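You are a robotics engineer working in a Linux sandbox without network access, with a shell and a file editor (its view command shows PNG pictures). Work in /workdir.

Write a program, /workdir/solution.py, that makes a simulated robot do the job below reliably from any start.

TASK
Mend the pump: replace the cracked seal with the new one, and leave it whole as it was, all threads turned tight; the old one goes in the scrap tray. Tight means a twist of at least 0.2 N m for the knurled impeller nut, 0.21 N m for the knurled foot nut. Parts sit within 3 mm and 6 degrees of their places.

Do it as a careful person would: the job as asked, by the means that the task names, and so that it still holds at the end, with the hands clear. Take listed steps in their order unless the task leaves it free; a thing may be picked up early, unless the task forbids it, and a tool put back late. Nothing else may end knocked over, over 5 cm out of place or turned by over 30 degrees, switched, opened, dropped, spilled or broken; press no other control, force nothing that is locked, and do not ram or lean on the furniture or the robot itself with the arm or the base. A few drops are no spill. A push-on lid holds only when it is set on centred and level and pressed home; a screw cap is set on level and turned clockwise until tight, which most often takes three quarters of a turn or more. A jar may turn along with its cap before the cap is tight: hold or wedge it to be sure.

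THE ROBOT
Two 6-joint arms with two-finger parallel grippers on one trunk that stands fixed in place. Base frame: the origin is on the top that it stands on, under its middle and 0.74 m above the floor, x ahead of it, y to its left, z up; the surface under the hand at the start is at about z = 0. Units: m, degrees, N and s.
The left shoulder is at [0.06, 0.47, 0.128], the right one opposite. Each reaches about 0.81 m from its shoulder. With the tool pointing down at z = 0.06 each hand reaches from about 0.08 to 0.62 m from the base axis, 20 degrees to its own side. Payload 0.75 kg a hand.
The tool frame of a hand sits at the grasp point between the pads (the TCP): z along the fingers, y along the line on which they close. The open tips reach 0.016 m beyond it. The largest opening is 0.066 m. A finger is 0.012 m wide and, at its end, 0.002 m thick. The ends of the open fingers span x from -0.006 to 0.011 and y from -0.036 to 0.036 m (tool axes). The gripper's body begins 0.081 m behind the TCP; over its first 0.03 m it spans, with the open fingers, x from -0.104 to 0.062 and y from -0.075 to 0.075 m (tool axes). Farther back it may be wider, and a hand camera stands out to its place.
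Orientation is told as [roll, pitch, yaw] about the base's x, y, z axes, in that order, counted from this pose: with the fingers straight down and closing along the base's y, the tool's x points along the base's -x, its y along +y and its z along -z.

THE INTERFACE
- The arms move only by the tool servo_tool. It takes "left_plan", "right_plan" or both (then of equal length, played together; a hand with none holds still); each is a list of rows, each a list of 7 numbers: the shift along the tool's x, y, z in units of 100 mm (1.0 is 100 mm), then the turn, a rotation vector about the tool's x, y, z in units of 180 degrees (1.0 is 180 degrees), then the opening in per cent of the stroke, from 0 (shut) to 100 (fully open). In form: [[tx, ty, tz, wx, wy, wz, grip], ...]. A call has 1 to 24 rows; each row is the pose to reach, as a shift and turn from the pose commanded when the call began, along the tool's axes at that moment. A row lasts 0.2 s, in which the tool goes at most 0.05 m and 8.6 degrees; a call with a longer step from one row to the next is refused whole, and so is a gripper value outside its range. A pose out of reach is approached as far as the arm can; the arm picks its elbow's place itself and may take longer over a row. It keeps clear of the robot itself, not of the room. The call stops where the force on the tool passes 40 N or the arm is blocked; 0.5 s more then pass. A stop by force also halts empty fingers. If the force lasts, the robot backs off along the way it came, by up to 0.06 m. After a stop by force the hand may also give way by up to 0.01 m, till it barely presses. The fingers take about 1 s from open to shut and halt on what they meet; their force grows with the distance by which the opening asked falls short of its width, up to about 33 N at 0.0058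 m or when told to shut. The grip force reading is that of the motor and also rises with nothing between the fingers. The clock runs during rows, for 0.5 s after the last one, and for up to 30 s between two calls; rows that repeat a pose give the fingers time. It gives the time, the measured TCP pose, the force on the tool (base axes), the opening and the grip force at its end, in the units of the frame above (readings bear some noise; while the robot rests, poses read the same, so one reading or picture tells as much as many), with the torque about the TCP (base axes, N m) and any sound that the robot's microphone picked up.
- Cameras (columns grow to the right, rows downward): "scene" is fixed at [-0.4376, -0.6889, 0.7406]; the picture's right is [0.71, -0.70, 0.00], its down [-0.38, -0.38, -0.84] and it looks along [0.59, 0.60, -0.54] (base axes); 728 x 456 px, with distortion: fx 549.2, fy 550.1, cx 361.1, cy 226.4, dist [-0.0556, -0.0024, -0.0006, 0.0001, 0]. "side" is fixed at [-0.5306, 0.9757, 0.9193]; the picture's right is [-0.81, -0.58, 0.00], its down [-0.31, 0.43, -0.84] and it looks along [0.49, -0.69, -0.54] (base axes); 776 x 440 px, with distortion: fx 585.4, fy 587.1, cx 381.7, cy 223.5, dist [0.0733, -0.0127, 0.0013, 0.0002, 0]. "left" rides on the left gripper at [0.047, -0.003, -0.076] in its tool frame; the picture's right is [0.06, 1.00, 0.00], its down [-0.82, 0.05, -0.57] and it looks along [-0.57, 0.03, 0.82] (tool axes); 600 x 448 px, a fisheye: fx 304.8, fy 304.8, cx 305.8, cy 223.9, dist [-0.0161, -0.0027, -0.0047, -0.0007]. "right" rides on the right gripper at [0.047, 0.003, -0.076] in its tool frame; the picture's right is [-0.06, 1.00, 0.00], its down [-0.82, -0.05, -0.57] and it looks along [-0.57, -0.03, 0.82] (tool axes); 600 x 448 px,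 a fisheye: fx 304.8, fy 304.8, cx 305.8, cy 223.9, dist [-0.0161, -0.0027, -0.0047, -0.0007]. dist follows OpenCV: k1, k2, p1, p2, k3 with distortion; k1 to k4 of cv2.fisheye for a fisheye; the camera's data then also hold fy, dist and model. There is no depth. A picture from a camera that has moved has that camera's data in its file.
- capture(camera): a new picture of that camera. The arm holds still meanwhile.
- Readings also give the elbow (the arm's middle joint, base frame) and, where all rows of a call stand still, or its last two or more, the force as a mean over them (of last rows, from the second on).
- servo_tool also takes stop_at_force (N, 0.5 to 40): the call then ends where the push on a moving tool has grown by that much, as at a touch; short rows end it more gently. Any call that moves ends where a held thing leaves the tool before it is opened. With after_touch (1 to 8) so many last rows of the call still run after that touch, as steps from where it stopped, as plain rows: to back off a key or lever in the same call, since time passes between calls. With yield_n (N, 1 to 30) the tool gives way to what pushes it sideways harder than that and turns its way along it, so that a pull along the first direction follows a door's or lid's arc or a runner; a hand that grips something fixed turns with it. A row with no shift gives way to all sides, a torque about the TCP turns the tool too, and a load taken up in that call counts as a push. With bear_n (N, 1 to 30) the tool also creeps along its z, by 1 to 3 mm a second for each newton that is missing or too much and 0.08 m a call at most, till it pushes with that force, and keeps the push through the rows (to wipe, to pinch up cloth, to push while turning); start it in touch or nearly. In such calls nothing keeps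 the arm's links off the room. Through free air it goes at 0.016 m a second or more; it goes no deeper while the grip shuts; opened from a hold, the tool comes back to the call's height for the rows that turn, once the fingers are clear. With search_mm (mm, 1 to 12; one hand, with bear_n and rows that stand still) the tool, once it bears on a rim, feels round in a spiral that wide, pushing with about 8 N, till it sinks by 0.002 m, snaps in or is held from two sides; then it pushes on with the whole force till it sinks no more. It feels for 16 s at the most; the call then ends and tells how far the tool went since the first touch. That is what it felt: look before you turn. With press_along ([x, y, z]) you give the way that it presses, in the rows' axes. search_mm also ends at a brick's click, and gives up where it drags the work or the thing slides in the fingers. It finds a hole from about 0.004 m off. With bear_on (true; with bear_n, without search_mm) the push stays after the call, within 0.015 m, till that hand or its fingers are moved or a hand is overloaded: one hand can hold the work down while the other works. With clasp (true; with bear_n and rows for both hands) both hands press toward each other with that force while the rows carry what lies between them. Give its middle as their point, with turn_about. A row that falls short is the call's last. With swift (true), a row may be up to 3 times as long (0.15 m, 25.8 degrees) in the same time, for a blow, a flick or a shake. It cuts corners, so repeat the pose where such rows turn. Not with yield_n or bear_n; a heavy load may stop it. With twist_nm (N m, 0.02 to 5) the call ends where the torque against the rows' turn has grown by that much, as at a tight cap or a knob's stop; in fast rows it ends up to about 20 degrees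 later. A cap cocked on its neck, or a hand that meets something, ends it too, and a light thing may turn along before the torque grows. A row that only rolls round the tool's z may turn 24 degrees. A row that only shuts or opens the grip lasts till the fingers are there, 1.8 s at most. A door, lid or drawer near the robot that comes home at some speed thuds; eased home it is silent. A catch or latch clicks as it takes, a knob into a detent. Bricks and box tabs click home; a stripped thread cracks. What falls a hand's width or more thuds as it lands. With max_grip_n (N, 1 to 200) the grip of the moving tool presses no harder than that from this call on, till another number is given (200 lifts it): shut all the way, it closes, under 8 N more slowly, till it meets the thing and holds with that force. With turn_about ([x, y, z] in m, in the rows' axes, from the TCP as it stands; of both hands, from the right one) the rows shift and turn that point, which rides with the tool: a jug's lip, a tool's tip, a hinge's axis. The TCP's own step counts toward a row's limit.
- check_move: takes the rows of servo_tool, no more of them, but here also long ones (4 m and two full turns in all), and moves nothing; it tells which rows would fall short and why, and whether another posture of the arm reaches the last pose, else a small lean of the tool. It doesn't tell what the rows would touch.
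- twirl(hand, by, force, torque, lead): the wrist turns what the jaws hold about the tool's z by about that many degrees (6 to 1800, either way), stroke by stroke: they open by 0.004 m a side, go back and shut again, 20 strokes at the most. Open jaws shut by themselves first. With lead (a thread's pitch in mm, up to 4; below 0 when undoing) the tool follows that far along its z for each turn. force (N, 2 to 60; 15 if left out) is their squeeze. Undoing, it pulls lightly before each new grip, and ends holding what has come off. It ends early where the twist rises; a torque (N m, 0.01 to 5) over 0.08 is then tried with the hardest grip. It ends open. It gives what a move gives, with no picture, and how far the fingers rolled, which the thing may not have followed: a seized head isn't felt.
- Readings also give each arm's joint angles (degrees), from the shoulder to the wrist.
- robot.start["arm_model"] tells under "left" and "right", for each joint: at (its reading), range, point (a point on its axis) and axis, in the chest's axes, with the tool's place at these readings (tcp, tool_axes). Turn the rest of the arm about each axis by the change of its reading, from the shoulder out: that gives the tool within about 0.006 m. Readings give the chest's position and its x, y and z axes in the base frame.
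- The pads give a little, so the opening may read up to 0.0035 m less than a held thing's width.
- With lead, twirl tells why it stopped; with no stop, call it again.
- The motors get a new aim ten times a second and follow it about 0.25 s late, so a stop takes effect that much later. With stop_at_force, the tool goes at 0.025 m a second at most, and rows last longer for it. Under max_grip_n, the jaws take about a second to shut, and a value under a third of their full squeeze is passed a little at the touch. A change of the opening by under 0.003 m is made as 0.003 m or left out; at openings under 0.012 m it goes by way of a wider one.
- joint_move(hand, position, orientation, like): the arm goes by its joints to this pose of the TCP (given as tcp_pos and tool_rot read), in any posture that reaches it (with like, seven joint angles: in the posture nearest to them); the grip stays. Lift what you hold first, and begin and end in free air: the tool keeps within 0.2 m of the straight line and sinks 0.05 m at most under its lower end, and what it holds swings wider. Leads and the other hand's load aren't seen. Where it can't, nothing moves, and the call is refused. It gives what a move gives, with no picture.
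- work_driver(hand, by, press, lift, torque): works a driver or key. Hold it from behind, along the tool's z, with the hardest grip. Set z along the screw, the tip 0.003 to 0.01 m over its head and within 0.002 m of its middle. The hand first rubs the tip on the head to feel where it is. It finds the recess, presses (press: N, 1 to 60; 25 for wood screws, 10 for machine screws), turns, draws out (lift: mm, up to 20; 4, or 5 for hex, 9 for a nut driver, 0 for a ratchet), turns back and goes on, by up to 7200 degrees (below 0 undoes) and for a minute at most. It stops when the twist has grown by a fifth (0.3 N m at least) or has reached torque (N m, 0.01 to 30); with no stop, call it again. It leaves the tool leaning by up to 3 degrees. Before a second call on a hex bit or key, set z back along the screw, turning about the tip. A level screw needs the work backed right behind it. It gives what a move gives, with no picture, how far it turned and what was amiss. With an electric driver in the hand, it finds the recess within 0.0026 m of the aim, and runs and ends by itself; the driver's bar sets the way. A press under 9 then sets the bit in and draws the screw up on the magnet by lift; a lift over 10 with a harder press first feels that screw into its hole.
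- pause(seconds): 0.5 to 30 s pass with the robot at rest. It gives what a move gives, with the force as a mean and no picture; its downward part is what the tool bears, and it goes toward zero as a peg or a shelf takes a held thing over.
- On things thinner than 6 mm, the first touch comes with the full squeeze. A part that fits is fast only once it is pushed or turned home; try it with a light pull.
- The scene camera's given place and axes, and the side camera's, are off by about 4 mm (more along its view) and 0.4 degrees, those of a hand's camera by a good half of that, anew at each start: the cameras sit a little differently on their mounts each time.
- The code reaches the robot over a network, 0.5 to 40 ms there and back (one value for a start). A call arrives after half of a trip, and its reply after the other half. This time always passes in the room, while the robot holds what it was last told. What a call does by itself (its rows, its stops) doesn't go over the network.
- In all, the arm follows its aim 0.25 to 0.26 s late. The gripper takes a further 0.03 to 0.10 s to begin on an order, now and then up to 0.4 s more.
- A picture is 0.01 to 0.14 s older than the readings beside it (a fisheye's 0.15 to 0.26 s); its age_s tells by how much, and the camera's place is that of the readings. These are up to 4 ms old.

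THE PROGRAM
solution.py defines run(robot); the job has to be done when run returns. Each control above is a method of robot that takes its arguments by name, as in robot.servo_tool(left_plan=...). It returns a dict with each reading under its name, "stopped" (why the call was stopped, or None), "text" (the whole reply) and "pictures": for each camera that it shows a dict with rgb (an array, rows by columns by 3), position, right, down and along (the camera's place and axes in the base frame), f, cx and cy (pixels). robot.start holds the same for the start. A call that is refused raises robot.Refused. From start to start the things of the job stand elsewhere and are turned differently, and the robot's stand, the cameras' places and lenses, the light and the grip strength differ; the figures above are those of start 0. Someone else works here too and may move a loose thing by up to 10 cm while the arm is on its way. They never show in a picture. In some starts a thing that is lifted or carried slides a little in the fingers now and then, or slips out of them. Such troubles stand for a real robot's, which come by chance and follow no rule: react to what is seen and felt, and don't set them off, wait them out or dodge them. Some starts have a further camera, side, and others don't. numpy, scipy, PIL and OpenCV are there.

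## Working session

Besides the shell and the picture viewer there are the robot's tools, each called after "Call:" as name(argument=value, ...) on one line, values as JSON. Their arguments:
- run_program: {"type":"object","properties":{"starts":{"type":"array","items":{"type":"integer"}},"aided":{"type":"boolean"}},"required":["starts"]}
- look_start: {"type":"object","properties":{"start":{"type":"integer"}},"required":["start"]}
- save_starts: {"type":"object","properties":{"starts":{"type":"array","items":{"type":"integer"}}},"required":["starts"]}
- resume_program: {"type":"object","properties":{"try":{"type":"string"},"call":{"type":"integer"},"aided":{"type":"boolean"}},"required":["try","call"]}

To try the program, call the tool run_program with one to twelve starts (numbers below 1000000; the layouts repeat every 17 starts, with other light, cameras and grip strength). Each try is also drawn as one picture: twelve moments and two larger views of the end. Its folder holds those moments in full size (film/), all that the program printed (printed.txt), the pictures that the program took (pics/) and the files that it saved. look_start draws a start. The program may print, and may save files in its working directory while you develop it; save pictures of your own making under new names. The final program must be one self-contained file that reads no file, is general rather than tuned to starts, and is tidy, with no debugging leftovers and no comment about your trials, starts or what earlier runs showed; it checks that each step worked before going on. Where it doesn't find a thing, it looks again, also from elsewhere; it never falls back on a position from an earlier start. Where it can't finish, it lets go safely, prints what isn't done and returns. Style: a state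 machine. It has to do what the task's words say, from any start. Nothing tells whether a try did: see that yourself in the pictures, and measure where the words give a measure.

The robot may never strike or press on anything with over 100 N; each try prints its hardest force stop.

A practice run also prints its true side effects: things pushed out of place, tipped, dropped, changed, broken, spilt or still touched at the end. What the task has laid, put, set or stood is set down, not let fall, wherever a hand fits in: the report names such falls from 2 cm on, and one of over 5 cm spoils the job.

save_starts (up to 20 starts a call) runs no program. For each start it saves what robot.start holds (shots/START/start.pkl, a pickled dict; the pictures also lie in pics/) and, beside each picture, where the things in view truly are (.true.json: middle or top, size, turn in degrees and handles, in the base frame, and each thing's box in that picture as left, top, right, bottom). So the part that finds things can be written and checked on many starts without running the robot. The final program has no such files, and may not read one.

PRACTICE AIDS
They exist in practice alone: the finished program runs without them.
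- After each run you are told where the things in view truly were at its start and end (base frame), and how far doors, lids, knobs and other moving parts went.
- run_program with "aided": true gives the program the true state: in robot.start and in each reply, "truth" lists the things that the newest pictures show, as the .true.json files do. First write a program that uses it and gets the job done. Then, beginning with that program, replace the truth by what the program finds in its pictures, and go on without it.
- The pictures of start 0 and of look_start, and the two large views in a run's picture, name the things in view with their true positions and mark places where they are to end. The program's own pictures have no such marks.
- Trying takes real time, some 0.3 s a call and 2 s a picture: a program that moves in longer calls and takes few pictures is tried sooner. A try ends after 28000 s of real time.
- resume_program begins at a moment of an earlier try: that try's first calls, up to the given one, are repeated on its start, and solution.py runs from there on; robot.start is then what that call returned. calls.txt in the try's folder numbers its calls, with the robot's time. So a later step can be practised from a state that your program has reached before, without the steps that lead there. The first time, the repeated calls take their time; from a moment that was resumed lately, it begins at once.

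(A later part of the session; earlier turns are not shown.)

```bash
cd /workdir && cat src/40_bench.py
```

```text
# ---------------------------------------------------------------- the bench

MARGIN = 0.018      # free space kept round an arm on its way
FINGER_ROOM = 0.014  # how much wider than a part the fingers open for it
PINCH_DEPTH = 0.012  # from the TCP to the middle of what the pads hold
TRAY_FLOOR = 0.008
STROKE_TURN = 320 * DEG
ELBOW_ROOM = Shape(tubes=[(0, 0, 0, 14, 28, 0)])
GROUND = (PLAN[..., 0] > -0.06) & (PLAN[..., 0] < 0.75) & (np.abs(PLAN[..., 1]) < 0.6)


def around(place, distance):
    return np.linalg.norm(PLAN - place[:2], axis=-1) < distance


def grasp(part, yaw, pitch=0.0):
    """The tool's pose on an upright part."""
    tool = pointing_down((0, 0, part.pinch), yaw, pitch) @ shift(-3 * MM * (pitch != 0), 0, -PINCH_DEPTH)
    tips = carry(tool, np.array([(-1.5, 0, 16.5), (8.4, 0, 17.5)]) * MM)
    return shift(z=max(2.5 * MM - tips[:, 2].min(), 0)) @ tool


class Bench:
    """Where everything is, and plans that keep an arm clear of it."""

    def __init__(self, arms):
        self.arms = arms
        self.pump = self.tray = self.leaflet = self.handover = None
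        self.new_seal, *others = stack("new seal")
        self.old_seal = stack("cracked seal")[0]
        self.new_seal.spot = Spot.UNKNOWN
        self.stack = [self.new_seal, *others]
        self.parts = [self.old_seal, *self.stack]

    def place_pump(self, place):
        self.pump = place
        for part in self.mounted():
            part.pose = place @ part.seat

    def mounted(self):
        return [part for part in self.parts if part.spot is Spot.PUMP]

    def landmarks(self, but=None):
        """What shows of the pump as it now is."""
        things = [(BODY, self.pump)] + [part.solid for part in self.mounted() if part is not but]
        return things + [(VOLUTE, self.pump)] * all(part.shape is not PLATE for part in self.mounted())

    def solids(self, but=None):
        things = [(BODY, self.pump), (LEAD, self.pump), *ROBOT]
        if self.tray is not None:
            things += [(TRAY, self.tray)]
        if self.leaflet is not None:
            things += [(LEAFLET_FOOT, self.leaflet), (LEAFLET_BOARD, self.leaflet @ LEAFLET_LEAN)]
        return things + [part.solid for part in self.parts
                         if part is not but and part.spot not in (Spot.HAND, Spot.UNKNOWN)]

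    def fitter(self, part):
        """The arm that works at a part's seat; where both are as near, the one by the tray changes the seal."""
        seat = (self.pump @ part.seat)[:3, 3]
        liking = 0.05 if part.shape is SEAL else -0.05
        return min(self.arms, key=lambda arm: arm.span(seat) + liking * arm.span(self.tray[:3, 3]))

    def clearance(self, arm, tools, opening, load=None, but=None):
        """The least free space round the arm and the points that it carries, at each tool pose."""
        balls = arm.balls(tools, opening)
        above_top = (balls[..., 2] - balls[..., 3])[:, 2 * len(FINGER_BALLS):].min(1)
        if load is not None:
            points = load @ tools[:, :3, :3].transpose(0, 2, 1) + tools[:, None, :3, 3]
            balls = np.hstack([balls, np.pad(points, ((0, 0), (0, 0), (0, 1)))])
        return np.minimum(room(balls.reshape(-1, 4), self.solids(but)).reshape(len(tools), -1).min(1), above_top)

    def route(self, arm, goal, load=None):
        """Poses that take the tool up, across and down to the goal, no higher than is needed."""
        target, start = arm.angles_for(goal), arm.tool
        if target is None:
            raise Trouble(f"the {arm.side} arm does not reach {np.round(goal[:3, 3], 3)}")
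        count = int(np.linalg.norm(goal[:3, 3] - start[:3, 3]) / 0.015 + abs(target - arm.angles).max() / (12 * DEG)) + 3
        turns = arm.turns(arm.angles + arm.errors[:6], target + arm.errors[:6], count)

        def least(first, last, turns):
            tools = np.array([*map(pose, turns, np.linspace(first[:3, 3], last[:3, 3], len(turns)))])
            return self.clearance(arm, tools, arm.opening, load).min()

        def raised(tool, height):
            """The tool pose lifted to this height, and how much less room it has on the way than at the foot."""
            if height < tool[2, 3] + 0.005:
                return tool, 0.0
            top, still = arm.pulled_in(shift(z=height - tool[2, 3]) @ tool), [tool[:3, :3]]
            return top, max(min(least(tool, tool, still), MARGIN) - 3 * MM - least(tool, top, still * 12), 0)

        wanted = min(MARGIN, least(start, start, turns[:1]) - MM, least(goal, goal, turns[-1:]) - MM)
        if np.linalg.norm(goal[:2, 3] - start[:2, 3]) < 0.015 and least(start, goal, turns) > wanted:
            return [goal]
        best, way = -np.inf, None
        for height in np.arange(0.07, 0.36, 0.02):
            (first, lack), (last, more) = raised(start, height), raised(goal, height)
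            free = min(least(first, last, turns), MARGIN) - lack - more
            if free > best + MM:
                best, way = free, [first] * (first is not start) + [last] * (last is not goal) + [goal]
            if free >= MARGIN - MM:
                break
        if best < 4 * MM:
            raise Trouble(f"the {arm.side} arm has no free way to {np.round(goal[:3, 3], 3)}")
        return way

    def vantage(self, arm, target, distance, rolled=0.0, load=None):
        """A free tool pose that points at the target, as nearly from above as the arm can; or None."""
        for lean, farther in product(np.array([0, 15, 30, -15, 45]) * DEG, (0, 0.04, 0.08)):
            tool = (pointing_down(target, arm.bearing(target), -lean) @ upright((0, 0, -distance - farther), rolled)
                    @ shift(x=0.2 * distance))
            if (arm.reaches(tool) and self.clearance(arm, tool[None], STROKE, load)[0] > MARGIN + 5 * MM
                    and arm.angles_for(tool) is not None):
                return tool
        return None

    def best_grasp(self, arm, part):
        """The best tool pose for taking a part from where it stands and its merit, or None."""
        yaws = (90, -90) if part.eared else range(0, 360, 10)
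        ways = np.array([*product(yaws, (0, 12, -12, 22, -22, 32, -32, 42, -42))]) * DEG
        tools = np.array([upright(part.pose[:3, 3], yaw_of(part.pose)) @ grasp(part, *way) for way in ways])
        above = shift(z=0.05) @ tools
        rolled = np.abs(wrap(arm.bearing(part.pose[:3, 3]) - yaw_of(part.pose) - ways[:, 0]))
        merit = -0.018 * np.abs(ways[:, 1]) - 0.002 * (ways[:, 1] != 0) - 0.001 * rolled
        if part.hand_yaw is not None:
            merit -= 0.003 * np.minimum(np.abs(wrap(ways[:, 0] - part.hand_yaw)), 1)
        chosen = np.flatnonzero(arm.reaches(tools) & arm.reaches(above) & (rolled < 165 * DEG))
        if not len(chosen):
            return None
        free = np.minimum(*[self.clearance(arm, at[chosen], part.width + FINGER_ROOM, but=part) for at in (tools, above)])
        merit = merit[chosen] + np.minimum(free, 0.006) + np.minimum(free, 0.014)
        for index in np.argsort(-merit):
            tool = tools[chosen[index]]
            if free[index] > MM and arm.angles_for(tool) is not None and self._sees(shift(z=0.03) @ tool, arm, part):
                return tool, merit[index]
        return None

    def _sees(self, tool, arm, part):
        eye, rim = (tool @ arm.seat)[:3, 3], carry(part.pose, part.shape.cloud)
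        return BODY.hides(carry(inverse(self.pump), eye), carry(inverse(self.pump), rim)).mean() < 0.2

    def _placings(self, arm, part, hold, cell, least):
        """The poses, at one place, in which this arm can set a part down with that much free space round it."""
        turns = np.array([0, 30, -30, 60, -60, 90, -90, 120, -120, 150, -150]) * DEG
        places = np.array([upright(cell, arm.bearing(cell) + turn - yaw_of(inverse(hold))) for turn in turns])
        tools = places @ inverse(hold)
        free = self.clearance(arm, shift(z=0.015) @ tools, part.width + FINGER_ROOM, but=part)
        return (place for place in places[arm.reaches(shift(z=0.06) @ tools) & (free > least)]
                if arm.angles_for(place @ inverse(hold)) is not None)

    def berth(self, part, arms, hold=None, taken=(), margins=(0.03, 0.014)):
        """A pose on the bench, near the pump, at which the first arm can set a part down and all can take it up."""
        cells = at_height(PLAN[::2, ::2].reshape(-1, 2), 0.0)
        spans = np.array([arm.span(cells) for arm in arms])
        cost = (np.linalg.norm(cells - self.pump[:3, 3], axis=1) + 3 * np.maximum(spans.max(0) - 0.48, 0)
                + 2 * np.maximum(0.12 - cells[:, 0], 0))
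        solids = [*self.solids(part), *taken]
        gaps = room(as_balls(cells + (0, 0, 0.003), part.shape.bounds[1][0]), solids, 0.05)
        usable = ((cells[:, 0] > part.radius - 0.03) & (np.abs(cells[:, 1]) < 0.55 - part.radius)
                  & (spans.min(0) > 0.17) & (spans.max(0) < 0.56))
        for_fingers, level = 0.012 * (part.radius < 0.03), inverse(grasp(part, 90 * DEG))
        choices = sorted((cost[index] - 7 * least, least, index) for least in margins
                         for index in np.flatnonzero(usable & (gaps > least + for_fingers)))
        for _, least, index in choices:
            if all(next(self._placings(arm, part, level, cells[index], least), None) is not None for arm in arms[1:]):
                for place in self._placings(arms[0], part, level if hold is None else hold, cells[index], least):
                    if room(as_balls(carry(place, part.shape.cloud)), solids).min() > least:
                        return place
        raise Trouble(f"there is no room on the bench for the {part.name}")

    def berth_leaving_room(self, part, arms, hold):
        """A berth that leaves room for the larger parts still to come off, and for the change of seals."""
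        kept = [(ELBOW_ROOM, place) for place in (self.new_seal.pose, self.handover) if part.shape is not SEAL]
        larger = [other for other in sorted(self.mounted(), key=lambda other: -other.radius)
                  if other.radius > max(part.radius, 0.03) and self.old_seal.spot is Spot.PUMP]
        for margins in ((0.03, 0.014), (0.014,)):
            taken = list(kept)
            with suppress(Trouble):
                for other in larger:
                    taken.append((other.shape, self.berth(other, [self.fitter(other)], None, taken, margins)))
                return self.berth(part, arms, hold, taken, margins)
        return self.berth(part, arms, hold, margins=(0.014, 0.008))

    def tray_berth(self, arm, hold):
        """A pose on the tray's floor at which this arm can set the held seal down, or None."""
        for x, y in sorted(product((0, 0.02, -0.02, 0.04, -0.04), (0, 0.015, -0.015)), key=np.linalg.norm):
            for place in self._placings(arm, self.old_seal, hold, carry(self.tray, (x, y, TRAY_FLOOR)), 0.016):
                return place
        return None

    def seating(self, arm, part, hold):
        """The pose on the pump to which this arm can bring the held part, turned as it was if it can; or None."""
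        seat = self.pump @ part.seat
        ahead = arm.bearing(seat[:3, 3]) - yaw_of(seat @ inverse(hold))
        if part.tight:
            turns = [ahead + STROKE_TURN / 2] * int(tilt_of(hold) < 6 * DEG)
        elif part.eared:
            turns = [0, np.pi]
        else:
            turns = [0] * int(abs(wrap(ahead)) < 120 * DEG) + [ahead + turn * DEG for turn in (0, 45, -45, 90, -90, 135, -135)]
        for turn in turns:
            place = seat @ upright((0, 0, 0), turn)
            tools = np.array([shift(z=height) @ place @ inverse(hold) for height in (0, part.entry + 0.016)])
            if (arm.reaches(tools).all() and all(arm.angles_for(tool) is not None for tool in tools)
                    and self.clearance(arm, shift(z=0.008) @ tools, part.width + FINGER_ROOM, but=part).min() > 0):
                return place
        return None

    # -- finding things

    def sight(self, view, part, near, doubt):
        """The pose of a part that stands within about doubt of the pose near, or None."""
        scale = view.focal[0] / np.linalg.norm(near[:3, 3] - view.pose[:3, 3])
        turns = np.arange(-4, 5) * min(doubt / 0.12, 20 * DEG) if part.eared else [0]
        fit = view.fit([(part.shape, near)], near, spread([doubt / MM / 2] * 2 + [3], [0.5, 0.5, 20 * part.eared]),
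                       self.solids(part), [np.r_[np.zeros(5), turn] for turn in turns], int(doubt * scale) + 2)
        place = fit.motion @ near
        if fit.support < part.plain or fit.count < 0.4 * len(part.shape.points) or abs(fit.twist[2]) > 0.009:
            return None
        if part is self.new_seal and not white_on_top(view, place):
            return None
        return upright(place[:3, 3], yaw_of(place))

    def bare_cells(self, view, part):
        """The cells of the plan that a view shows well, with nothing known on them."""
        bare = GROUND & around(view.pose[:3, 3], 0.33)
        bare[bare] = view.shows(at_height(PLAN[bare], 0.004), self.solids(part))
        return cv2.erode(np.uint8(bare), np.ones((3, 3), np.uint8)) > 0

    def find(self, view, part):
        """The pose of a part anywhere on the bench in this view, or None."""
        busy = cv2.GaussianBlur(np.linalg.norm(view.grain, axis=2), (0, 0), 2.5)
        busy = view.sample(busy, view.project(at_height(PLAN, 0.004))) * self.bare_cells(view, part)
        busy = cv2.GaussianBlur(busy, (0, 0), 0.6 * min(part.radius, 0.05) / CELL)
        for _ in range(12):
            cell = PLAN[np.unravel_index(busy.argmax(), busy.shape)]
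            if busy.max() < 0.04:
                break
            busy[around(cell, 0.012 + part.radius)] = 0
            place = self.sight(view, part, upright((*cell, 0)), 0.008 + part.radius)
            if place is not None and room(as_balls(carry(place, [(0, 0, 0.004)])), self.solids(part))[0] > 0.003:
                return place
        return None


def white_on_top(view, seal):
    angles = np.arange(16) * np.pi / 8
    top, beside = (view.colour_at(carry(seal, np.c_[radius * np.cos(angles), radius * np.sin(angles), [height] * 16]))
                   for radius, height in ((0.0105, 0.0138), (0.03, 0.0)))
    return top.min() > 0.75 * top.max() and top.sum() > 1.08 * beside.sum()
```

```bash
cd /workdir && cat src/50_job.py
```

```text
# ---------------------------------------------------------------- the job

LEAD_OF_THREAD = 1.25 * MM
THREAD_START = 7.5 * MM


class State(Enum):
    SURVEY = auto()
    CHOOSE = auto()
    SEARCH = auto()
    UNSCREW = auto()
    LIFT_OFF = auto()
    FETCH = auto()
    DELIVER = auto()
    PARK = auto()
    SCRAP = auto()
    FIT = auto()
    SCREW_DOWN = auto()
    TIGHTEN = auto()
    CHECK = auto()
    RECOVER = auto()
    GIVE_UP = auto()
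    WITHDRAW = auto()
    DONE = auto()


class Job:
    """The state machine. Each state is the method of its name, and gives the next state."""

    def __init__(self, robot):
        self.robot = robot
        self.arms = [Arm(robot, side) for side in ("left", "right")]
        self.rests = {arm: arm.tool for arm in self.arms}
        self.bench = Bench(self.arms)
        self.arm, self.part, self.hold = self.arms[0], None, None
        self.state, self.troubles = State.SURVEY, []

    def step(self):
        try:
            self.state = getattr(self, self.state.name.lower())()
        except (Trouble, self.robot.Refused) as trouble:
            print(f"{self.state.name.lower()}: {trouble}")
            self.troubles.append((self.state, self.part))
            if self.state in (State.GIVE_UP, State.WITHDRAW):
                self.state = State.WITHDRAW if self.state is State.GIVE_UP else State.DONE
            elif self.troubles.count(self.troubles[-1]) > 5 or len(self.troubles) > 30:
                self.state = State.GIVE_UP
            else:
                self.state = State.RECOVER

    # -- small steps

    @property
    def holding(self):
        return self.part is not None and self.part.spot is Spot.HAND

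    def use(self, arm):
        if arm is not self.arm:
            self.travel(self.rests[self.arm])
            self.arm = arm

    def travel(self, goal):
        load = carry(self.hold, self.part.shape.cloud) if self.holding else None
        for waypoint in self.bench.route(self.arm, goal, load):
            self.arm.move(waypoint)
            if self.holding:
                self.feel_grip()

    def rise(self, height):
        self.arm.push(self.arm.pulled_in(shift(z=height) @ self.arm.tool))

    def look_at(self, target, distance, rolls=(0, 60, -60, 120, -120)):
        """A picture of the target from the first of these wrist rolls that is free, or None."""
        load = carry(self.hold, self.part.shape.cloud) if self.holding else None
        for rolled in rolls:
            tool = self.bench.vantage(self.arm, target, distance, rolled * DEG, load)
            if tool is not None:
                self.travel(tool)
                return self.arm.look()
        return None

    def take_bearings(self, view, but=None):
        """Correct the arm's pose from the pump in this view."""
        hiding = [(self.part.shape, self.arm.tool @ self.hold)] if self.holding else [but.solid] if but else []
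        if not any(self.arm.learn_place(view, self.bench.landmarks(but), [*hiding, *ROBOT], search) for search in (8, 20)):
            raise Trouble("the pump does not look as it should")

    def feel_grip(self):
        if abs(self.arm.opening - self.part.width) > 3.5 * MM:
            raise Trouble(f"the fingers do not hold the {self.part.name}")

    def see_grip(self, view):
        """Find how the part lies in the fingers, where it may have slid."""
        tool = self.arm.tool
        held, pinch = [(self.part.shape, tool @ self.hold)], tool @ shift(z=PINCH_DEPTH)
        turn = 1.5 * self.part.eared
        fit = view.fit(held, pinch, spread([1.2, 0.7, 1.2], [0.7, 1.5, turn]), search=8)
        slides = [np.array([0, 0, depth * MM, 0, tilt * DEG, 0]) for depth in (0, 4, 8) for tilt in (0, 8, -8, 16, -16)]
        slid = view.fit(held, pinch, spread([4, 0.8, 5], [1, 10, 2 * turn]), guesses=slides, search=22)
        if slid.support > fit.support + 0.12:
            fit = slid
        if fit.support > self.part.plain - 0.15:
            self.hold = inverse(tool) @ fit.motion @ tool @ self.hold

    def take(self, tool, **bounds):
        """Shut the fingers on the part with the tool at this pose."""
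        self.arm.settle(tool, **bounds)
        self.hold = inverse(self.arm.tool) @ self.part.pose
        self.hold[1, 3] = 0
        self.arm.set_opening(0)
        self.feel_grip()

    def let_go(self):
        self.arm.set_opening(self.part.width + FINGER_ROOM)

    def reach_over(self, rolled):
        """Bring the open hand over a part on the pump; the tool's pose for taking it."""
        part = self.part
        self.use(self.bench.fitter(part))
        self.let_go()
        yaw = wrap(self.arm.bearing(part.pose[:3, 3]) - rolled - yaw_of(part.pose))
        part.hand_yaw = np.sign(yaw) * 90 * DEG if part.eared else yaw
        tool = part.pose @ grasp(part, part.hand_yaw)
        self.travel(shift(z=max(0.025, 0.172 - tool[2, 3])) @ tool)
        self.take_bearings(self.arm.look())
        return tool

    def grip_nut(self, rolled, off_centre=0.0):
        """Take a fresh grip on the nut, with the wrist rolled back to this angle."""
        arm, place = self.arm, self.part.pose[:3, 3]
        if arm.grip == 0:
            self.let_go()
        if abs(rolled - arm.rolled) > 5 * DEG:
            arm.roll(rolled - arm.rolled)
        self.take(upright(place) @ grasp(self.part, yaw_of(arm.tool)) @ shift(x=-off_centre), across=1.2 * MM,
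                  along=1.8 * MM, turn=2 * DEG, tries=3)

    def turn_nut(self, angle, **options):
        """Turn the held nut along its thread; how far it went."""
        before = self.arm.rolled
        self.arm.roll(angle, LEAD_OF_THREAD, **options)
        turned = self.arm.rolled - before
        self.part.pose = shift(z=-LEAD_OF_THREAD * turned / (2 * np.pi)) @ self.part.pose
        self.part.pose[2, 3] = max(self.part.pose[2, 3], self.part.seat[2, 3])
        self.feel_grip()
        return turned

    def nut_is_free(self):
        """Pull lightly: a nut that is off its thread comes along."""
        return self.arm.push(shift(z=0.006) @ self.arm.tool) > -0.003

    def twist(self):
        self.arm.wait()
        return -self.arm.torque[2]

    def set_down(self, place, spot):
        """Stand the held part on something, by touch, and see that it stays there."""
        arm, part = self.arm, self.part
        self.travel(shift(z=0.025) @ place @ inverse(self.hold))
        self.see_grip(arm.look())
        tool = place @ inverse(self.hold)
        arm.settle(shift(z=0.008) @ tool, across=2 * MM, along=2.5 * MM, tries=2)
        if not arm.lower(shift(z=-0.016) @ tool) or arm.tool[2, 3] > tool[2, 3] + 0.009:
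            raise Trouble(f"the {part.name} does not come to rest where it should")
        self.let_go()
        part.pose, part.spot = upright((arm.tool @ self.hold)[:3, 3], yaw_of(arm.tool @ self.hold)), spot
        self.rise(0.045)
        seen = self.bench.sight(arm.look(), part, part.pose, 0.006)
        if seen is None:
            part.spot = Spot.UNKNOWN
        else:
            part.pose, part.hand_yaw = seen, wrap(yaw_of(arm.tool) - yaw_of(seen))

    def calibrate(self):
        """Learn the arm's true pose from views of the pump; those views."""
        arm, views = self.arm, []
        for rolled, distance, x, y in ((0, 0.14, 0, 0), (-80, 0.11, 0.04, 0.05), (-150, 0.09, 0.03, -0.05),
                                       (0, 0.08, 0, 0.07), (80, 0.11, -0.03, -0.05), (150, 0.09, 0, 0.03)):
            view = self.look_at(carry(self.bench.pump, (x, y, 0.15)), distance, [rolled])
            if view and arm.learn_place(view, self.bench.landmarks(), ROBOT, search=(45, 30, 22)[min(len(views), 2)]):
                views.append(view)
        if len(views) < 3:
            raise Trouble(f"the {arm.side} hand does not get a good view of the pump")
        return views

    def refind(self, place, marks, things, target):
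        """The pose of the tray or the leaflet, from a close look where it was last seen."""
        view = self.look_at(carry(place, target), 0.16)
        if view is None:
            return place
        found, score = match([view], marks, around(place[:3, 3], 0.14))
        if score < 0.25:
            return None
        fit = view.fit([(shape, found @ at) for shape, at in things], found, spread([8, 8, 2], [0.3, 0.3, 4]),
                       self.bench.landmarks(), [np.r_[np.zeros(5), turn * DEG] for turn in (-4, -2, 0, 2, 4)], 14)
        found = fit.motion @ found if fit.support > 0.55 else found
        return upright((*found[:2, 3], 0), yaw_of(found))

    def refind_tray(self):
        found = self.refind(self.bench.tray, TRAY_MARKS, [(TRAY, np.eye(4))], (0, 0, 0.03))
        if found is None:
            self.bench.tray = match(self.room_views(), TRAY_MARKS, GROUND)[0]
            raise Trouble("the scrap tray is not where it was")
        self.bench.tray = found

    def room_views(self):
        return [View(self.robot.capture(camera=name)["pictures"][name])
                for name in self.robot.start["pictures"] if name not in ("left", "right")]

    # -- the states

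    def survey(self):
        """Find the pump, the tray and the leaflet, and calibrate both arms on the pump."""
        bench, views, overviews = self.bench, self.room_views(), {}
        for arm in self.arms:
            self.arm = arm
            place = np.array([0.22, 0.4 * arm.shoulder[1], self.rests[arm][2, 3]])
            arm.move(pointing_down(place, arm.bearing(place)))
            for opening in (STROKE / 2, STROKE):
                arm.set_opening(opening)
                arm.learn_seat()
            overviews[arm] = arm.look()
            arm.move(self.rests[arm])
            views.append(arm.look())
        views += overviews.values()
        pump, score = match(views, PUMP_MARKS, GROUND)
        if score < 0.5:
            raise Trouble("the pump is not in sight")
        near, far = sorted(self.arms, key=lambda arm: arm.span(pump[:3, 3]))
        bench.place_pump(match([overviews[near]], PUMP_MARKS, around(pump[:3, 3], 0.06))[0])
        bench.tray = match(views, TRAY_MARKS, GROUND)[0]
        bench.leaflet = match(views, LEAFLET_MARKS, GROUND)[0]
        self.arm, close_views = near, []
        for arm in (near, far):
            self.use(arm)
            close_views += self.calibrate()
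            if arm is near:
                motion = arm.shed_stand()
                bench.place_pump(motion @ bench.pump)
                for view in close_views:
                    view.pose, view.hand = motion @ view.pose, motion @ view.hand
            if arm is min(self.arms, key=lambda arm: arm.span(bench.leaflet[:3, 3])):
                bench.leaflet = self.refind(bench.leaflet, LEAFLET_MARKS, [(LEAFLET_BOARD, LEAFLET_LEAN)], (0, -0.1, 0.1))
            if arm is min(self.arms, key=lambda arm: arm.span(bench.tray[:3, 3])):
                self.refind_tray()
        seal = bench.new_seal
        seal.pose = next((place for view in close_views if (place := bench.find(view, seal)) is not None), None)
        seal.pose, seal.spot = (bench.pump, Spot.UNKNOWN) if seal.pose is None else (seal.pose, Spot.BENCH)
        return State.CHOOSE

    def choose(self):
        """Pick the part to deal with next: any that is lost, then down the stack to the old seal and up again."""
        bench = self.bench
        self.part = next((part for part in bench.parts if part.spot is Spot.UNKNOWN), None)
        if self.part:
            return State.SEARCH
        if bench.handover is None:
            bench.handover = bench.berth(bench.old_seal, self.arms)
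        if bench.old_seal.spot is Spot.PUMP:
            self.part = bench.mounted()[-1]
            return State.UNSCREW if self.part.tight else State.LIFT_OFF
        if bench.old_seal.spot is not Spot.TRAY:
            self.part = bench.old_seal
            return State.FETCH
        self.part = next((part for part in bench.stack if part.spot is not Spot.PUMP or not part.home), None)
        if self.part is None:
            return State.WITHDRAW
        if self.part.spot is Spot.BENCH:
            return State.FETCH
        return State.SCREW_DOWN if self.part.tight else State.LIFT_OFF

    def search(self):
        """Look for a part over the bench, outward from where it last was."""
        bench, part = self.bench, self.part
        chance = np.exp(-np.linalg.norm(PLAN - part.pose[:2, 3], axis=-1) / 0.1) * GROUND
        chance *= room(as_balls(at_height(PLAN, 0.003).reshape(-1, 3)), bench.solids(part)).reshape(GROUND.shape) > 0.008
        for attempt in range(16):
            target = np.r_[PLAN[np.unravel_index(cv2.GaussianBlur(chance, (0, 0), 5).argmax(), chance.shape)], 0]
            self.use(min(self.arms, key=lambda arm: arm.span(target) - 0.12 * (arm is self.arm)))
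            self.arm.set_opening(STROKE)
            view = self.look_at(target, 0.15, np.roll([0, 90, -90, 150, -45, 45], -attempt))
            chance[around(target, 0.04)] *= 0.5
            if view is None:
                continue
            place = bench.find(view, part)
            if place is not None:
                part.pose, part.spot = place, Spot.BENCH
                return State.CHOOSE
            chance[bench.bare_cells(view, part) & around(target, 0.2)] *= 0.15
        raise Trouble(f"the {part.name} is nowhere to be seen")

    def unscrew(self):
        """Turn a nut off its thread, stroke by stroke."""
        part = self.part
        self.reach_over(STROKE_TURN / 2)
        part.home = False
        for _ in range(16):
            self.grip_nut(STROKE_TURN / 2)
            broken = 0.0
            if part.pose[2, 3] < part.seat[2, 3] + 0.5 * MM:
                broken = self.turn_nut(-35 * DEG)
                if self.twist() < -0.2:
                    continue
            self.turn_nut(-STROKE_TURN - broken)
            if part.pose[2, 3] > part.seat[2, 3] + THREAD_START - 1.2 * MM and self.nut_is_free():
                part.spot = Spot.HAND
                self.rise(0.012)
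                self.feel_grip()
                return State.DELIVER
            part.pose[2, 3] = min(part.pose[2, 3], part.seat[2, 3] + THREAD_START)
        raise Trouble(f"the {part.name} does not come off")

    def lift_off(self):
        """Draw a part straight up off its pin."""
        part = self.part
        self.take(self.reach_over(0.0))
        part.spot, part.home = Spot.HAND, False
        self.arm.push(shift(z=part.entry + 0.01) @ self.bench.pump @ part.seat @ inverse(self.hold))
        self.feel_grip()
        return State.DELIVER

    def fetch(self):
        """Take a part up from the bench, with the arm that will need it if that one has a good grasp."""
        bench, part = self.bench, self.part
        needy = bench.fitter(part) if part is not bench.old_seal else min(self.arms, key=lambda arm: arm.span(bench.tray[:3, 3]))
        grasps = {arm: found for arm in self.arms if (found := bench.best_grasp(arm, part))}
        if not grasps:
            raise Trouble(f"no hand gets at the {part.name}")
        self.use(max(grasps, key=lambda arm: grasps[arm][1] + 0.012 * (arm is needy)))
        tool, planned_for = grasps[self.arm][0], part.pose
        self.let_go()
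        for height, doubt in ((0.05, 0.022), (0.022, 0.005)):
            self.travel(shift(z=height) @ tool)
            seen = bench.sight(self.arm.look(), part, part.pose, doubt)
            if seen is None:
                part.spot = Spot.UNKNOWN
                raise Trouble(f"the {part.name} is not where it was")
            tool, part.pose = seen @ inverse(part.pose) @ tool, seen
            if np.linalg.norm(seen[:2, 3] - planned_for[:2, 3]) > 0.01:
                return State.FETCH
        self.take(tool)
        part.spot = Spot.HAND
        self.rise(0.025)
        self.feel_grip()
        return State.DELIVER

    def deliver(self):
        """Decide where the held part goes; one that this hand cannot bring there is put down for a fresh grasp."""
        bench, part = self.bench, self.part
        if part is bench.old_seal:
            return State.PARK if bench.tray_berth(self.arm, self.hold) is None else State.SCRAP
        if bench.old_seal.spot is Spot.PUMP or bench.seating(self.arm, part, self.hold) is None:
            return State.PARK
        return State.FIT

    def park(self):
        bench, part = self.bench, self.part
        needy = bench.fitter(part) if part is not bench.old_seal else min(self.arms, key=lambda arm: arm.span(bench.tray[:3, 3]))
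        self.set_down(bench.berth_leaving_room(part, [self.arm] + [needy] * (needy is not self.arm), self.hold), Spot.BENCH)
        return State.CHOOSE

    def scrap(self):
        self.refind_tray()
        place = self.bench.tray_berth(self.arm, self.hold)
        if place is None:
            return State.PARK
        self.set_down(place, Spot.TRAY)
        return State.CHOOSE

    def fit(self):
        """Line the held part up over its pin by sight, and lower it by touch."""
        arm, part = self.arm, self.part
        seat = self.bench.seating(arm, part, self.hold)

        def above(height):
            return shift(z=height) @ seat @ inverse(self.hold)

        self.travel(above(part.entry + 0.016))
        for gap in (0.008, 0.003):
            view = arm.look()
            self.see_grip(view)
            self.take_bearings(view)
            arm.settle(above(part.entry + gap), across=0.3 * MM if gap < 0.005 else MM, along=1.8 * MM)
        if part.tight:
            arm.lower(above(0.0), step=2 * MM)
        else:
            if arm.lower(above(part.entry - 0.008)) or arm.push(above(0.005)) > 0.006:
                raise Trouble(f"the {part.name} misses its pin")
            arm.lower(above(-0.01))
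        place = arm.tool @ self.hold
        if place[2, 3] - seat[2, 3] > (THREAD_START if part.tight else 0) + 0.0035:
            raise Trouble(f"the {part.name} does not go down")
        part.pose, part.spot = seat, Spot.PUMP
        if part.tight:
            part.pose = shift(z=THREAD_START) @ seat
            return State.SCREW_DOWN
        return State.CHECK

    def screw_down(self):
        """Start a nut on its thread under a light push, and run it down till it bears."""
        arm, part = self.arm, self.part
        if arm.grip > 0:
            self.reach_over(-STROKE_TURN / 2)
            self.grip_nut(-STROKE_TURN / 2)
            arm.lower(shift(z=-0.007) @ arm.tool)
        turned = self.turn_nut(STROKE_TURN, twist_nm=0.15)
        if not arm.stopped and self.nut_is_free():
            part.spot = Spot.HAND
            raise Trouble(f"the {part.name} does not catch its thread")
        while not arm.stopped:
            if turned > 9 * 2 * np.pi:
                raise Trouble(f"the {part.name} does not come to bear")
            self.grip_nut(-STROKE_TURN / 2)
            turned += self.turn_nut(STROKE_TURN, twist_nm=0.15)
        return State.TIGHTEN

    def tighten(self):
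        """Turn the nut on in small steps till the twist is well over what it needs."""
        arm, part = self.arm, self.part
        self.let_go()
        arm.roll(-40 * DEG - arm.rolled)
        arm.roll(8 * DEG, 0)
        friction, peak = self.twist(), 0.0
        for _ in range(4):
            self.grip_nut(-32 * DEG, off_centre=2 * MM)
            for _ in range(10):
                self.turn_nut(3 * DEG)
                peak = max(peak, -arm.torque[2] - friction)
                if peak > 1.55 * part.tight:
                    break
            if peak > 1.3 * part.tight:
                print(f"{part.name}: tightened to {peak:.2f} N m")
                return State.CHECK
        raise Trouble(f"the {part.name} takes only {peak:.2f} N m")

    def check(self):
        """Let go, and see that the part sits in its place."""
        part = self.part
        self.let_go()
        self.rise(max(0.03, 0.18 - self.arm.tool[2, 3]))
        view = self.arm.look()
        self.take_bearings(view, but=part)
        fit = view.fit([part.solid], part.pose, spread([1, 1, 3], [2, 2, 2 * part.eared]), self.bench.landmarks(part),
                       [np.array([0, 0, height * MM, 0, 0, 0]) for height in (0, 4, 8)], 5)
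        part.pose = fit.motion @ part.pose
        seat = self.bench.pump @ part.seat
        if fit.support < part.plain - 0.1 or np.linalg.norm(part.pose[:3, 3] - seat[:3, 3]) > 0.003:
            raise Trouble(f"the {part.name} does not sit in its place")
        part.pose, part.home = upright((*part.pose[:2, 3], seat[2, 3]), yaw_of(part.pose)), True
        return State.CHOOSE

    def recover(self):
        """Get the hand free, with the part if it still has it."""
        arm, part = self.arm, self.part
        arm.wait()
        if self.bench.new_seal.pose is None:
            arm.move(arm.pulled_in(shift(z=self.rests[arm][2, 3] - arm.tool[2, 3]) @ arm.tool))
            arm.move(self.rests[arm])
            return State.SURVEY
        if self.holding and abs(arm.opening - part.width) < 3.5 * MM:
            place, seat = arm.tool @ self.hold, self.bench.pump @ part.seat
            on_pin = np.linalg.norm(place[:2, 3] - seat[:2, 3]) < 0.02
            self.rise(max((seat[2, 3] + part.entry + 0.012 - place[2, 3]) * on_pin, 0.012))
            return State.DELIVER
        if self.holding:
            part.pose, part.spot = upright((*arm.tool[:2, 3], 0)), Spot.UNKNOWN
        if part is not None and arm.grip == 0:
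            self.let_go()
        self.rise(0.03)
        return State.CHOOSE

    def give_up(self):
        if self.holding:
            self.recover()
        if self.holding:
            self.park()
        return State.WITHDRAW

    def withdraw(self):
        if self.arm.grip == 0 and not self.holding:
            self.let_go()
        if self.bench.pump is not None:
            self.travel(self.rests[self.arm])
        return State.DONE

    def undone(self):
        bench = self.bench
        return ["the cracked seal is not in the scrap tray"] * (bench.old_seal.spot is not Spot.TRAY) + [
            f"the {part.name} is not {'tight' if part.tight else 'seated'} in its place"
            for part in bench.stack if part.spot is not Spot.PUMP or not part.home]


def run(robot):
    job = Job(robot)
    while job.state is not State.DONE:
        job.step()
    print("Not done: " + "; ".join(job.undone()) if job.undone() else "The pump is mended.")
```

```bash
cd /workdir && cat harness.py mk.sh env.py ed.py t2.py; ls; ls runs
```

```text
# development harness: exec'd after the sources
import pickle,sys,time,traceback,builtins,os
np.set_printoptions(suppress=True,linewidth=200)
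def md(x): return ' '.join(f'{v:.1f}' for v in np.r_[x[:3]/MM,x[3:6]/DEG])
class Proxy:
    def __init__(s,r,n=0): s.r,s.n,s.t,s.start,s.Refused,s.last=r,n,0,r.start,r.Refused,None
    def __getattr__(s,k):
        f=getattr(s.r,k)
        def g(**a):
            x=f(**a); s.n+=1; s.t=x.get('t',s.t); s.last=x
            for l in x['text'].split('\n'):
                if any(w in l.lower() for w in('sound','heard','stopped','short','thud','click','crack')) and 'truth' not in l: log('   !!',k,l[:200])
            return x
        return g
R=None; J=None; LOG=None; NV=[0]; QUIET=[0]
def log(*a): builtins.print(f'{R.n:4d} {R.t:6.0f}',*a,file=LOG,flush=True)
def print(*a): log('PRINT',*a); builtins.print(*a)
def wrap_method(cls,name,after):
    f=getattr(cls,name)
    def g(s,*a,**k):
        r=f(s,*a,**k); after(s,r,*a,**k); return r
    setattr(cls,name,g)
def _look(s,v):
    v.id=NV[0]=R.n; os.makedirs('views',exist_ok=True)
    pickle.dump(dict(rgb=cv2.imencode('.png',v.rgb)[1],f=v.focal[0],fy=v.focal[1],cx=v.centre[0],cy=v.centre[1],dist=v.dist,model='fisheye',position=v.pose[:3,3].copy(),right=v.pose[:3,0].copy(),down=v.pose[:3,1].copy(),along=v.pose[:3,2].copy(),clear=cv2.imencode('.png',v.clear)[1],hand=v.hand,opening=v.opening,job=dump(J),truth=R.last.get('truth')),open(f'views/{v.id:04d}.pkl','wb'))
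    log('  look',s.side,np.round(s.tool[:3,3]/MM),f'rolled {s.rolled/DEG:.0f} tilt {tilt_of(s.tool)/DEG:.0f}')
def dump(job):
    rs=[job.robot]; job.robot=None
    for a in job.arms: a.robot=None
    import io
    class P(pickle.Pickler):
        def persistent_id(s,o):
            if isinstance(o,Shape): return next(k for k,v in globals().items() if v is o)
            if isinstance(o,Enum): return f'{type(o).__name__}.{o.name}'
            if isinstance(o,type) and o in(Job,Arm,Bench,Part): return o.__name__
    b=io.BytesIO()
    st=dict(job={k:v for k,v in job.__dict__.items() if k not in('arms','rests','bench','arm','part','troubles')},arms=[a.__dict__ for a in job.arms],rests=[job.rests[a] for a in job.arms],arm=job.arms.index(job.arm),
        part=None if job.part is None else job.bench.parts.index(job.part),parts=[{k:getattr(p,k) for k in ('spot','home','pose','hand_yaw')} for p in job.bench.parts],bench={k:v for k,v in job.bench.__dict__.items() if k not in('arms','parts','stack','old_seal','new_seal')})
    P(b).dump(st); job.robot=rs[0]
    for a in job.arms: a.robot=rs[0]
    return b.getvalue()
def undump(b,robot):
    import io
    class U(pickle.Unpickler):
        def persistent_load(s,k): return eval(k)
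    st=U(io.BytesIO(b)).load(); job=Job(robot if robot is not None and 'arm_model' in robot.start and len(robot.start['pictures'])>2 else type('r',(),dict(start=pickle.load(open('/workdir/shots/0/start.pkl','rb')))))
    job.robot=robot; job.__dict__.update(st['job'],robot=robot)
    for a,d,r in zip(job.arms,st['arms'],st['rests']): a.__dict__.update(d,robot=robot); job.rests[a]=r
    job.arm=job.arms[st['arm']]; job.bench.__dict__.update(st['bench'])
    for p,d in zip(job.bench.parts,st['parts']): p.__dict__.update(d)
    job.part=None if st['part'] is None else job.bench.parts[st['part']]
    return job
def install():
    wrap_method(Arm,'look',_look)
    def _fit(s,f,things,*a,**k):
        if not QUIET[0]: log('    fit',[n for n,v in globals().items() if v is things[0][0]][:1],f'sup {f.support:.2f} n {f.count}',md(f.twist))
    wrap_method(View,'fit',_fit)
    ff=Bench.find
    def find(s,view,part,*a,**k):
        QUIET[0]=1; r=ff(s,view,part,*a,**k); QUIET[0]=0; log('    find',part.name,getattr(view,'id',0),None if r is None else np.round(r[:3,3]/MM)); return r
    Bench.find=find
    wrap_method(Arm,'settle',lambda s,r,goal,**k: log('    settle',md(difference(s.tool,goal))))
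    wrap_method(Arm,'push',lambda s,r,goal: log('    push',md(difference(s.tool,goal)),f'z {s.tool[2,3]/MM:.1f} F',s.force))
    wrap_method(Arm,'roll',lambda s,r,ang,*a,**k: log(f'    roll {ang/DEG:.0f} -> {s.rolled/DEG:.0f} T {-s.torque[2]:.2f} w {s.opening/MM:.1f}',np.round(s.tool[:3,3]/MM,1),s.force) if s.grip==0 else None)
    wrap_method(Arm,'set_opening',lambda s,r,o: log(f'    shut w {s.opening/MM:.1f} z {s.tool[2,3]/MM:.1f} grip',R.last[s.side+'_grasp_force'],s.force) if o==0 else None)
    wrap_method(Job,'twist',lambda s,r: log(f'    twist {r:.2f}'))
    wrap_method(Job,'see_grip',lambda s,r,v: log('    hold',np.round(s.hold[:3,3]/MM,1),f'tilt {tilt_of(s.hold)/DEG:.1f}'))
    global match
    m=match
    def match(views,marks,allowed):
        p,sc=m(views,marks,allowed); log('    match',marks[0][3],len(views),np.round(p[:2,3]/MM),round(yaw_of(p)/DEG),f'{sc:.2f}'); return p,sc
def run(robot,resume=globals().get('RESUME'),until=globals().get('UNTIL')):
    global R,J,LOG
    LOG=open('log.txt','w'); R=Proxy(robot,resume[1] if resume else 0); install(); os.makedirs('states',exist_ok=True)
    if resume:
        import glob
        R.start=dict(robot.start,pictures=dict.fromkeys(pickle.load(open(f'/workdir/runs/{resume[0]}/cams.pkl','rb'))))
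        b=open(f'/workdir/runs/{resume[0]}/states/{resume[1]:04d}.pkl','rb').read(); J=undump(b,None); J.robot=R
        for a in J.arms: a.robot=R
    else: J=Job(R)
    pickle.dump(list(R.start['pictures']),open('cams.pkl','wb')); t0=time.time()
    while J.state is not State.DONE:
        if not os.path.exists(f'states/{R.n:04d}.pkl'): open(f'states/{R.n:04d}.pkl','wb').write(dump(J))
        if J.state not in(State.CHOOSE,State.DELIVER): log('==',J.state.name,J.part and J.part.name,f'[{time.time()-t0:.0f}s]')
        if until and until(J): break
        was=J.state
        try: J.step()
        except Exception: log('CRASH',traceback.format_exc()); builtins.print('CRASH'); return
        if was is State.SURVEY:
            B=J.bench
            for n,p in(('pump',B.pump),('tray',B.tray),('leaflet',B.leaflet),('seal',B.new_seal.pose)): log('  FOUND',n,None if p is None else (np.round(p[:3,3]/MM,1),round(yaw_of(p)/DEG,1)))
            for a in J.arms: log('  ERR',a.side,np.round(a.errors[:6]/DEG,1),md(a.errors[6:12]),np.round(a.errors[12:15]/MM,1),round(a.errors[15]/DEG,1))
    print('UNDONE',len(J.undone()),'troubles',len(J.troubles),f't {R.t:.0f} real {time.time()-t0:.0f}')
#!/bin/bash
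# usage: mk.sh [python lines...]  -> development build with the harness;  mk.sh final -> clean build
cd /workdir
if [ "$1" = final ]; then cat src/*.py > solution.py; else ( cat src/*.py; for l in "$@"; do echo "$l"; done; cat harness.py ) > solution.py; fi
python3 -c "import ast;ast.parse(open('solution.py').read())" && wc -l solution.py
import glob,pickle,os,sys,time
for _f in sorted(glob.glob('/workdir/src/*.py')): exec(compile(open(_f).read(),_f,'exec'))
np.set_printoptions(suppress=True,linewidth=200)
from top import truth
from mont import mont
def md(x): return np.round(np.r_[x[:3]/MM,x[3:6]/DEG],1)
def draw(view,things,others=(),zoom=2,col=(0,255,0),im=None):
    if im is None: im=cv2.resize(view.rgb[:,:,::-1],None,fx=zoom,fy=zoom,interpolation=cv2.INTER_CUBIC)
    for u in view.outline(things,others)[1]: cv2.circle(im,tuple(np.round(((u+.5)*zoom-.5)*16).astype(int)),12,col,-1,cv2.LINE_AA,4)
    return im
def fat(d):
    v=View(d); v.clear=d['clear']; v.hand=d.get('hand'); v.opening=d.get('opening',0); return v
G=lambda p:type('g',(),p)
def start(k): return pickle.load(open(f'/workdir/shots/{k}/start.pkl','rb'))
def tp(k,n):
    t=[t for t in truth(k) if t['name']==n][0]; return upright((*t.get('centre',t.get('top'))[:2],0),t['yaw']*DEG)
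exec(open('/workdir/harness.py').read().split('def install')[0].replace('def print(','def _print('))
def lv(run,n):
    f=glob.glob(f'/workdir/runs/{run}/views/{n:04d}.pkl')[0]; d=pickle.load(open(f,'rb'))
    d['rgb']=cv2.imdecode(d['rgb'],1); d['clear']=cv2.imdecode(d['clear'],0); v=fat(d); v.truth=d['truth']
    return v,undump(d['job'],None)
def ids(run): return sorted(int(os.path.basename(f)[:4]) for f in glob.glob(f'/workdir/runs/{run}/views/*.pkl'))
def state(run,n): return undump(open(glob.glob(f'/workdir/runs/{run}/states/{n:04d}.pkl')[0],'rb').read(),None)
def sub(f,*pairs):
    import glob
    p=glob.glob(f'/workdir/src/{f}*')[0]; s=open(p).read()
    for a,b in zip(pairs[::2],pairs[1::2]):
        assert s.count(a)==1,(s.count(a),a); s=s.replace(a,b)
    open(p,'w').write(s)
def between(f,a,b,new):
    import glob
    p=glob.glob(f'/workdir/src/{f}*')[0]; s=open(p).read(); assert s.count(a)==1,(s.count(a),a); i=s.index(a); j=s.index(b,i+1) if b else len(s)
    open(p,'w').write(s[:i]+new+s[j:])
exec(open('env.py').read())
def mk(k):
    R=G(dict(start=start(k))); arms=[Arm(R,s) for s in('left','right')]; B=Bench(arms)
    B.place_pump(tp(k,"suction plate")@upright((0,0,0),90*DEG)); B.tray=tp(k,"scrap tray"); B.leaflet=tp(k,"drainage pump leaflet")
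    B.new_seal.pose=tp(k,'new seal'); B.new_seal.spot=Spot.BENCH; B.handover=B.berth(B.old_seal,arms)
    return B
def goto(B,arm,goal,load=None):
    w=B.route(arm,goal,load); arm.angles=arm.angles_for(goal); return w
def pic(B):
    im=np.full((330,400,3),255,np.uint8); ii,jj=np.indices(im.shape[:2]); P=np.c_[((280-ii)/400).ravel(),((200-jj)/400).ravel(),np.full(ii.size,.003)]
    for z in (.1,.02,.003):
        P[:,2]=z; im.reshape(-1,3)[room(as_balls(P),B.solids())<=0]=(200,160,120) if z>.05 else (90,90,90)
    return im
if __name__=='__main__':
  ims=[]
  for k in (0,8,14):
    B=mk(k); t=time.time(); row=f'{k}'
    try:
      for part in B.stack[:0:-1]+[B.old_seal]:
        arm=B.fitter(part); yaw=90*DEG if part.eared else arm.bearing(part.pose[:3,3]); tool=part.pose@grasp(part,yaw if not part.eared else (yaw if arm.side=='right' else -yaw)); hold=inverse(tool)@part.pose
        goto(B,arm,shift(z=part.entry+.008)@tool); part.spot=Spot.HAND
        if part is B.old_seal and B.tray_berth(arm,hold) is not None: row+=' direct'; place=B.tray_berth(arm,hold)
        else: place=B.berth_leaving_room(part,[arm]+[a for a in B.arms if a is not arm and part is B.old_seal],hold)
        w=goto(B,arm,shift(z=.02)@place@inverse(hold),carry(hold,part.shape.cloud)); part.pose=place; part.spot=Spot.BENCH; row+=f' {arm.side[0]}{max(x[2,3] for x in w):.2f}'
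      ims.append(pic(B)); B.old_seal.spot=Spot.UNKNOWN
      for arm in B.arms:
        g=B.best_grasp(arm,B.new_seal); row+=f' | {arm.side[0]} '+('-' if g is None else f'tilt {tilt_of(g[0])/DEG:.0f} yaw {yaw_of(g[0])/DEG:.0f} free {B.clearance(arm,g[0][None],.043,but=B.new_seal)[0]/MM:.0f}')
    except Trouble as e: row+=f' TROUBLE {part.name} {e}'; ims.append(pic(B))
    print(row,round(time.time()-t,1),flush=True)
  mont(ims,'v/a.png',5,0.8,list(range(17)))
b1.py
b2.py
b3.py
b4.py
b5.py
b6.py
b7.py
base.py
bun.py
dev.py
e1.py
e2.pkl
e2.py
e3.py
e4.py
e5.py
e6.py
e7.py
ed.py
env.py
fit.py
h1.py
h2.py
harness.py
kin.py
ld.py
mk.sh
mont.py
pics
runs
sh.py
shots
solution.py
src
start0
t1.py
t2.py
top.py
v
vis.py
xp.py
002_start13
003_start13
004_start13
004_start7
005_start13
006_start13
007_start13
008_start13
009_start13
010_start13
011_start13
012_start13
013_start13
014_start13
015_start13
016_start10
017_start17
017_start18
017_start22
017_start25
018_start18
018_start30
```

```bash
cd /workdir && grep -E "==|FOUND|ERR|PRINT|!!|CRASH" runs/018_start18/log.txt | cut -c1-170 | head -120
```

```text
   0      0 == SURVEY None [0s]
  70     94   FOUND pump (array([146.9,   1.7,  -0.5]), np.float64(0.0))
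  70     94   FOUND tray (array([ 230., -255.,    0.]), np.float64(100.0))
  70     94   FOUND leaflet (array([514.3, 345.4,   0. ]), np.float64(-87.2))
  70     94   FOUND seal (array([ 101.8, -160.2,    1.6]), np.float64(0.0))
  70     94   ERR left [ 0.3  0.1 -0.2 -1.4 -0.  -0.9] 0.5 -0.4 0.5 -0.1 0.3 -0.1 [0. 0. 0.] 0.0
  70     94   ERR right [-0.2 -0.6  0.3  1.3  0.9  0.2] 1.0 -0.1 0.6 0.1 -0.0 0.1 [ 6.3  3.4 -0.2] 0.0
  70     94 == UNSCREW foot nut [78s]
 115    176 == PARK foot nut [139s]
 130    195 == UNSCREW foot nut [154s]
 171    277 == PARK foot nut [209s]
 186    294 == LIFT_OFF strainer [223s]
 198    307 == PARK strainer [233s]
 213    324 == LIFT_OFF spacer [247s]
 225    339 == PARK spacer [256s]
 240    357 == LIFT_OFF spacer [270s]
 252    373 == PARK spacer [280s]
 267    388 == LIFT_OFF suction plate [292s]
 279    402 == PARK suction plate [301s]
 294    417 == UNSCREW impeller nut [315s]
 343    504 == PARK impeller nut [380s]
 358    521 == LIFT_OFF impeller [396s]
 369    533 == PARK impeller [404s]
 384    548 == LIFT_OFF cracked seal [418s]
 393    561 == SCRAP cracked seal [426s]
 412    578 == FETCH new seal [443s]
 427    592 == FIT new seal [453s]
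 448    612 == CHECK new seal [473s]
 452    616 == FETCH impeller [477s]
 466    632 == FIT impeller [489s]
 486    651 PRINT fit: the impeller does not go down
 486    651 == RECOVER impeller [509s]
 488    653 == FIT impeller [511s]
 510    672 == CHECK impeller [535s]
 514    676 == FETCH impeller nut [539s]
 526    688 == FIT impeller nut [549s]
 547    710 == SCREW_DOWN impeller nut [570s]
 573    773    !! servo_tool stopped in row 14 (left hand): the torque grew by the amount asked; the commanded pose is now the measured one
 573    773 == TIGHTEN impeller nut [616s]
 633    827 PRINT tighten: the impeller nut takes only 0.00 N m
 633    827 == RECOVER impeller nut [666s]
 636    830 == SCREW_DOWN impeller nut [669s]
 645    842    !! servo_tool stopped in row 2 (left hand): the torque grew by the amount asked; the commanded pose is now the measured one
 645    842 == TIGHTEN impeller nut [679s]
 704    895 PRINT tighten: the impeller nut takes only 0.00 N m
 704    895 == RECOVER impeller nut [735s]
 707    898 == SCREW_DOWN impeller nut [737s]
 716    911    !! servo_tool stopped in row 2 (left hand): the torque grew by the amount asked; the commanded pose is now the measured one
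 716    911 == TIGHTEN impeller nut [746s]
 779    967 PRINT tighten: the impeller nut takes only 0.00 N m
 779    967 == RECOVER impeller nut [795s]
 782    971 == SCREW_DOWN impeller nut [798s]
 791    983    !! servo_tool stopped in row 2 (left hand): the torque grew by the amount asked; the commanded pose is now the measured one
 791    983 == TIGHTEN impeller nut [807s]
 854   1040 PRINT tighten: the impeller nut takes only 0.00 N m
 854   1040 == RECOVER impeller nut [860s]
 857   1043 == SCREW_DOWN impeller nut [863s]
 867   1056    !! servo_tool stopped in row 2 (left hand): the torque grew by the amount asked; the commanded pose is now the measured one
 867   1056 == TIGHTEN impeller nut [875s]
 927   1110 PRINT tighten: the impeller nut takes only 0.00 N m
 927   1110 == RECOVER impeller nut [927s]
 930   1113 == SCREW_DOWN impeller nut [930s]
 940   1126    !! servo_tool stopped in row 2 (left hand): the torque grew by the amount asked; the commanded pose is now the measured one
 940   1126 == TIGHTEN impeller nut [939s]
1002   1182 PRINT tighten: the impeller nut takes only 0.00 N m
1002   1182 == GIVE_UP impeller nut [990s]
1002   1182 == WITHDRAW impeller nut [990s]
1005   1188 PRINT UNDONE 7 troubles 7 t 1188 real 993
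```

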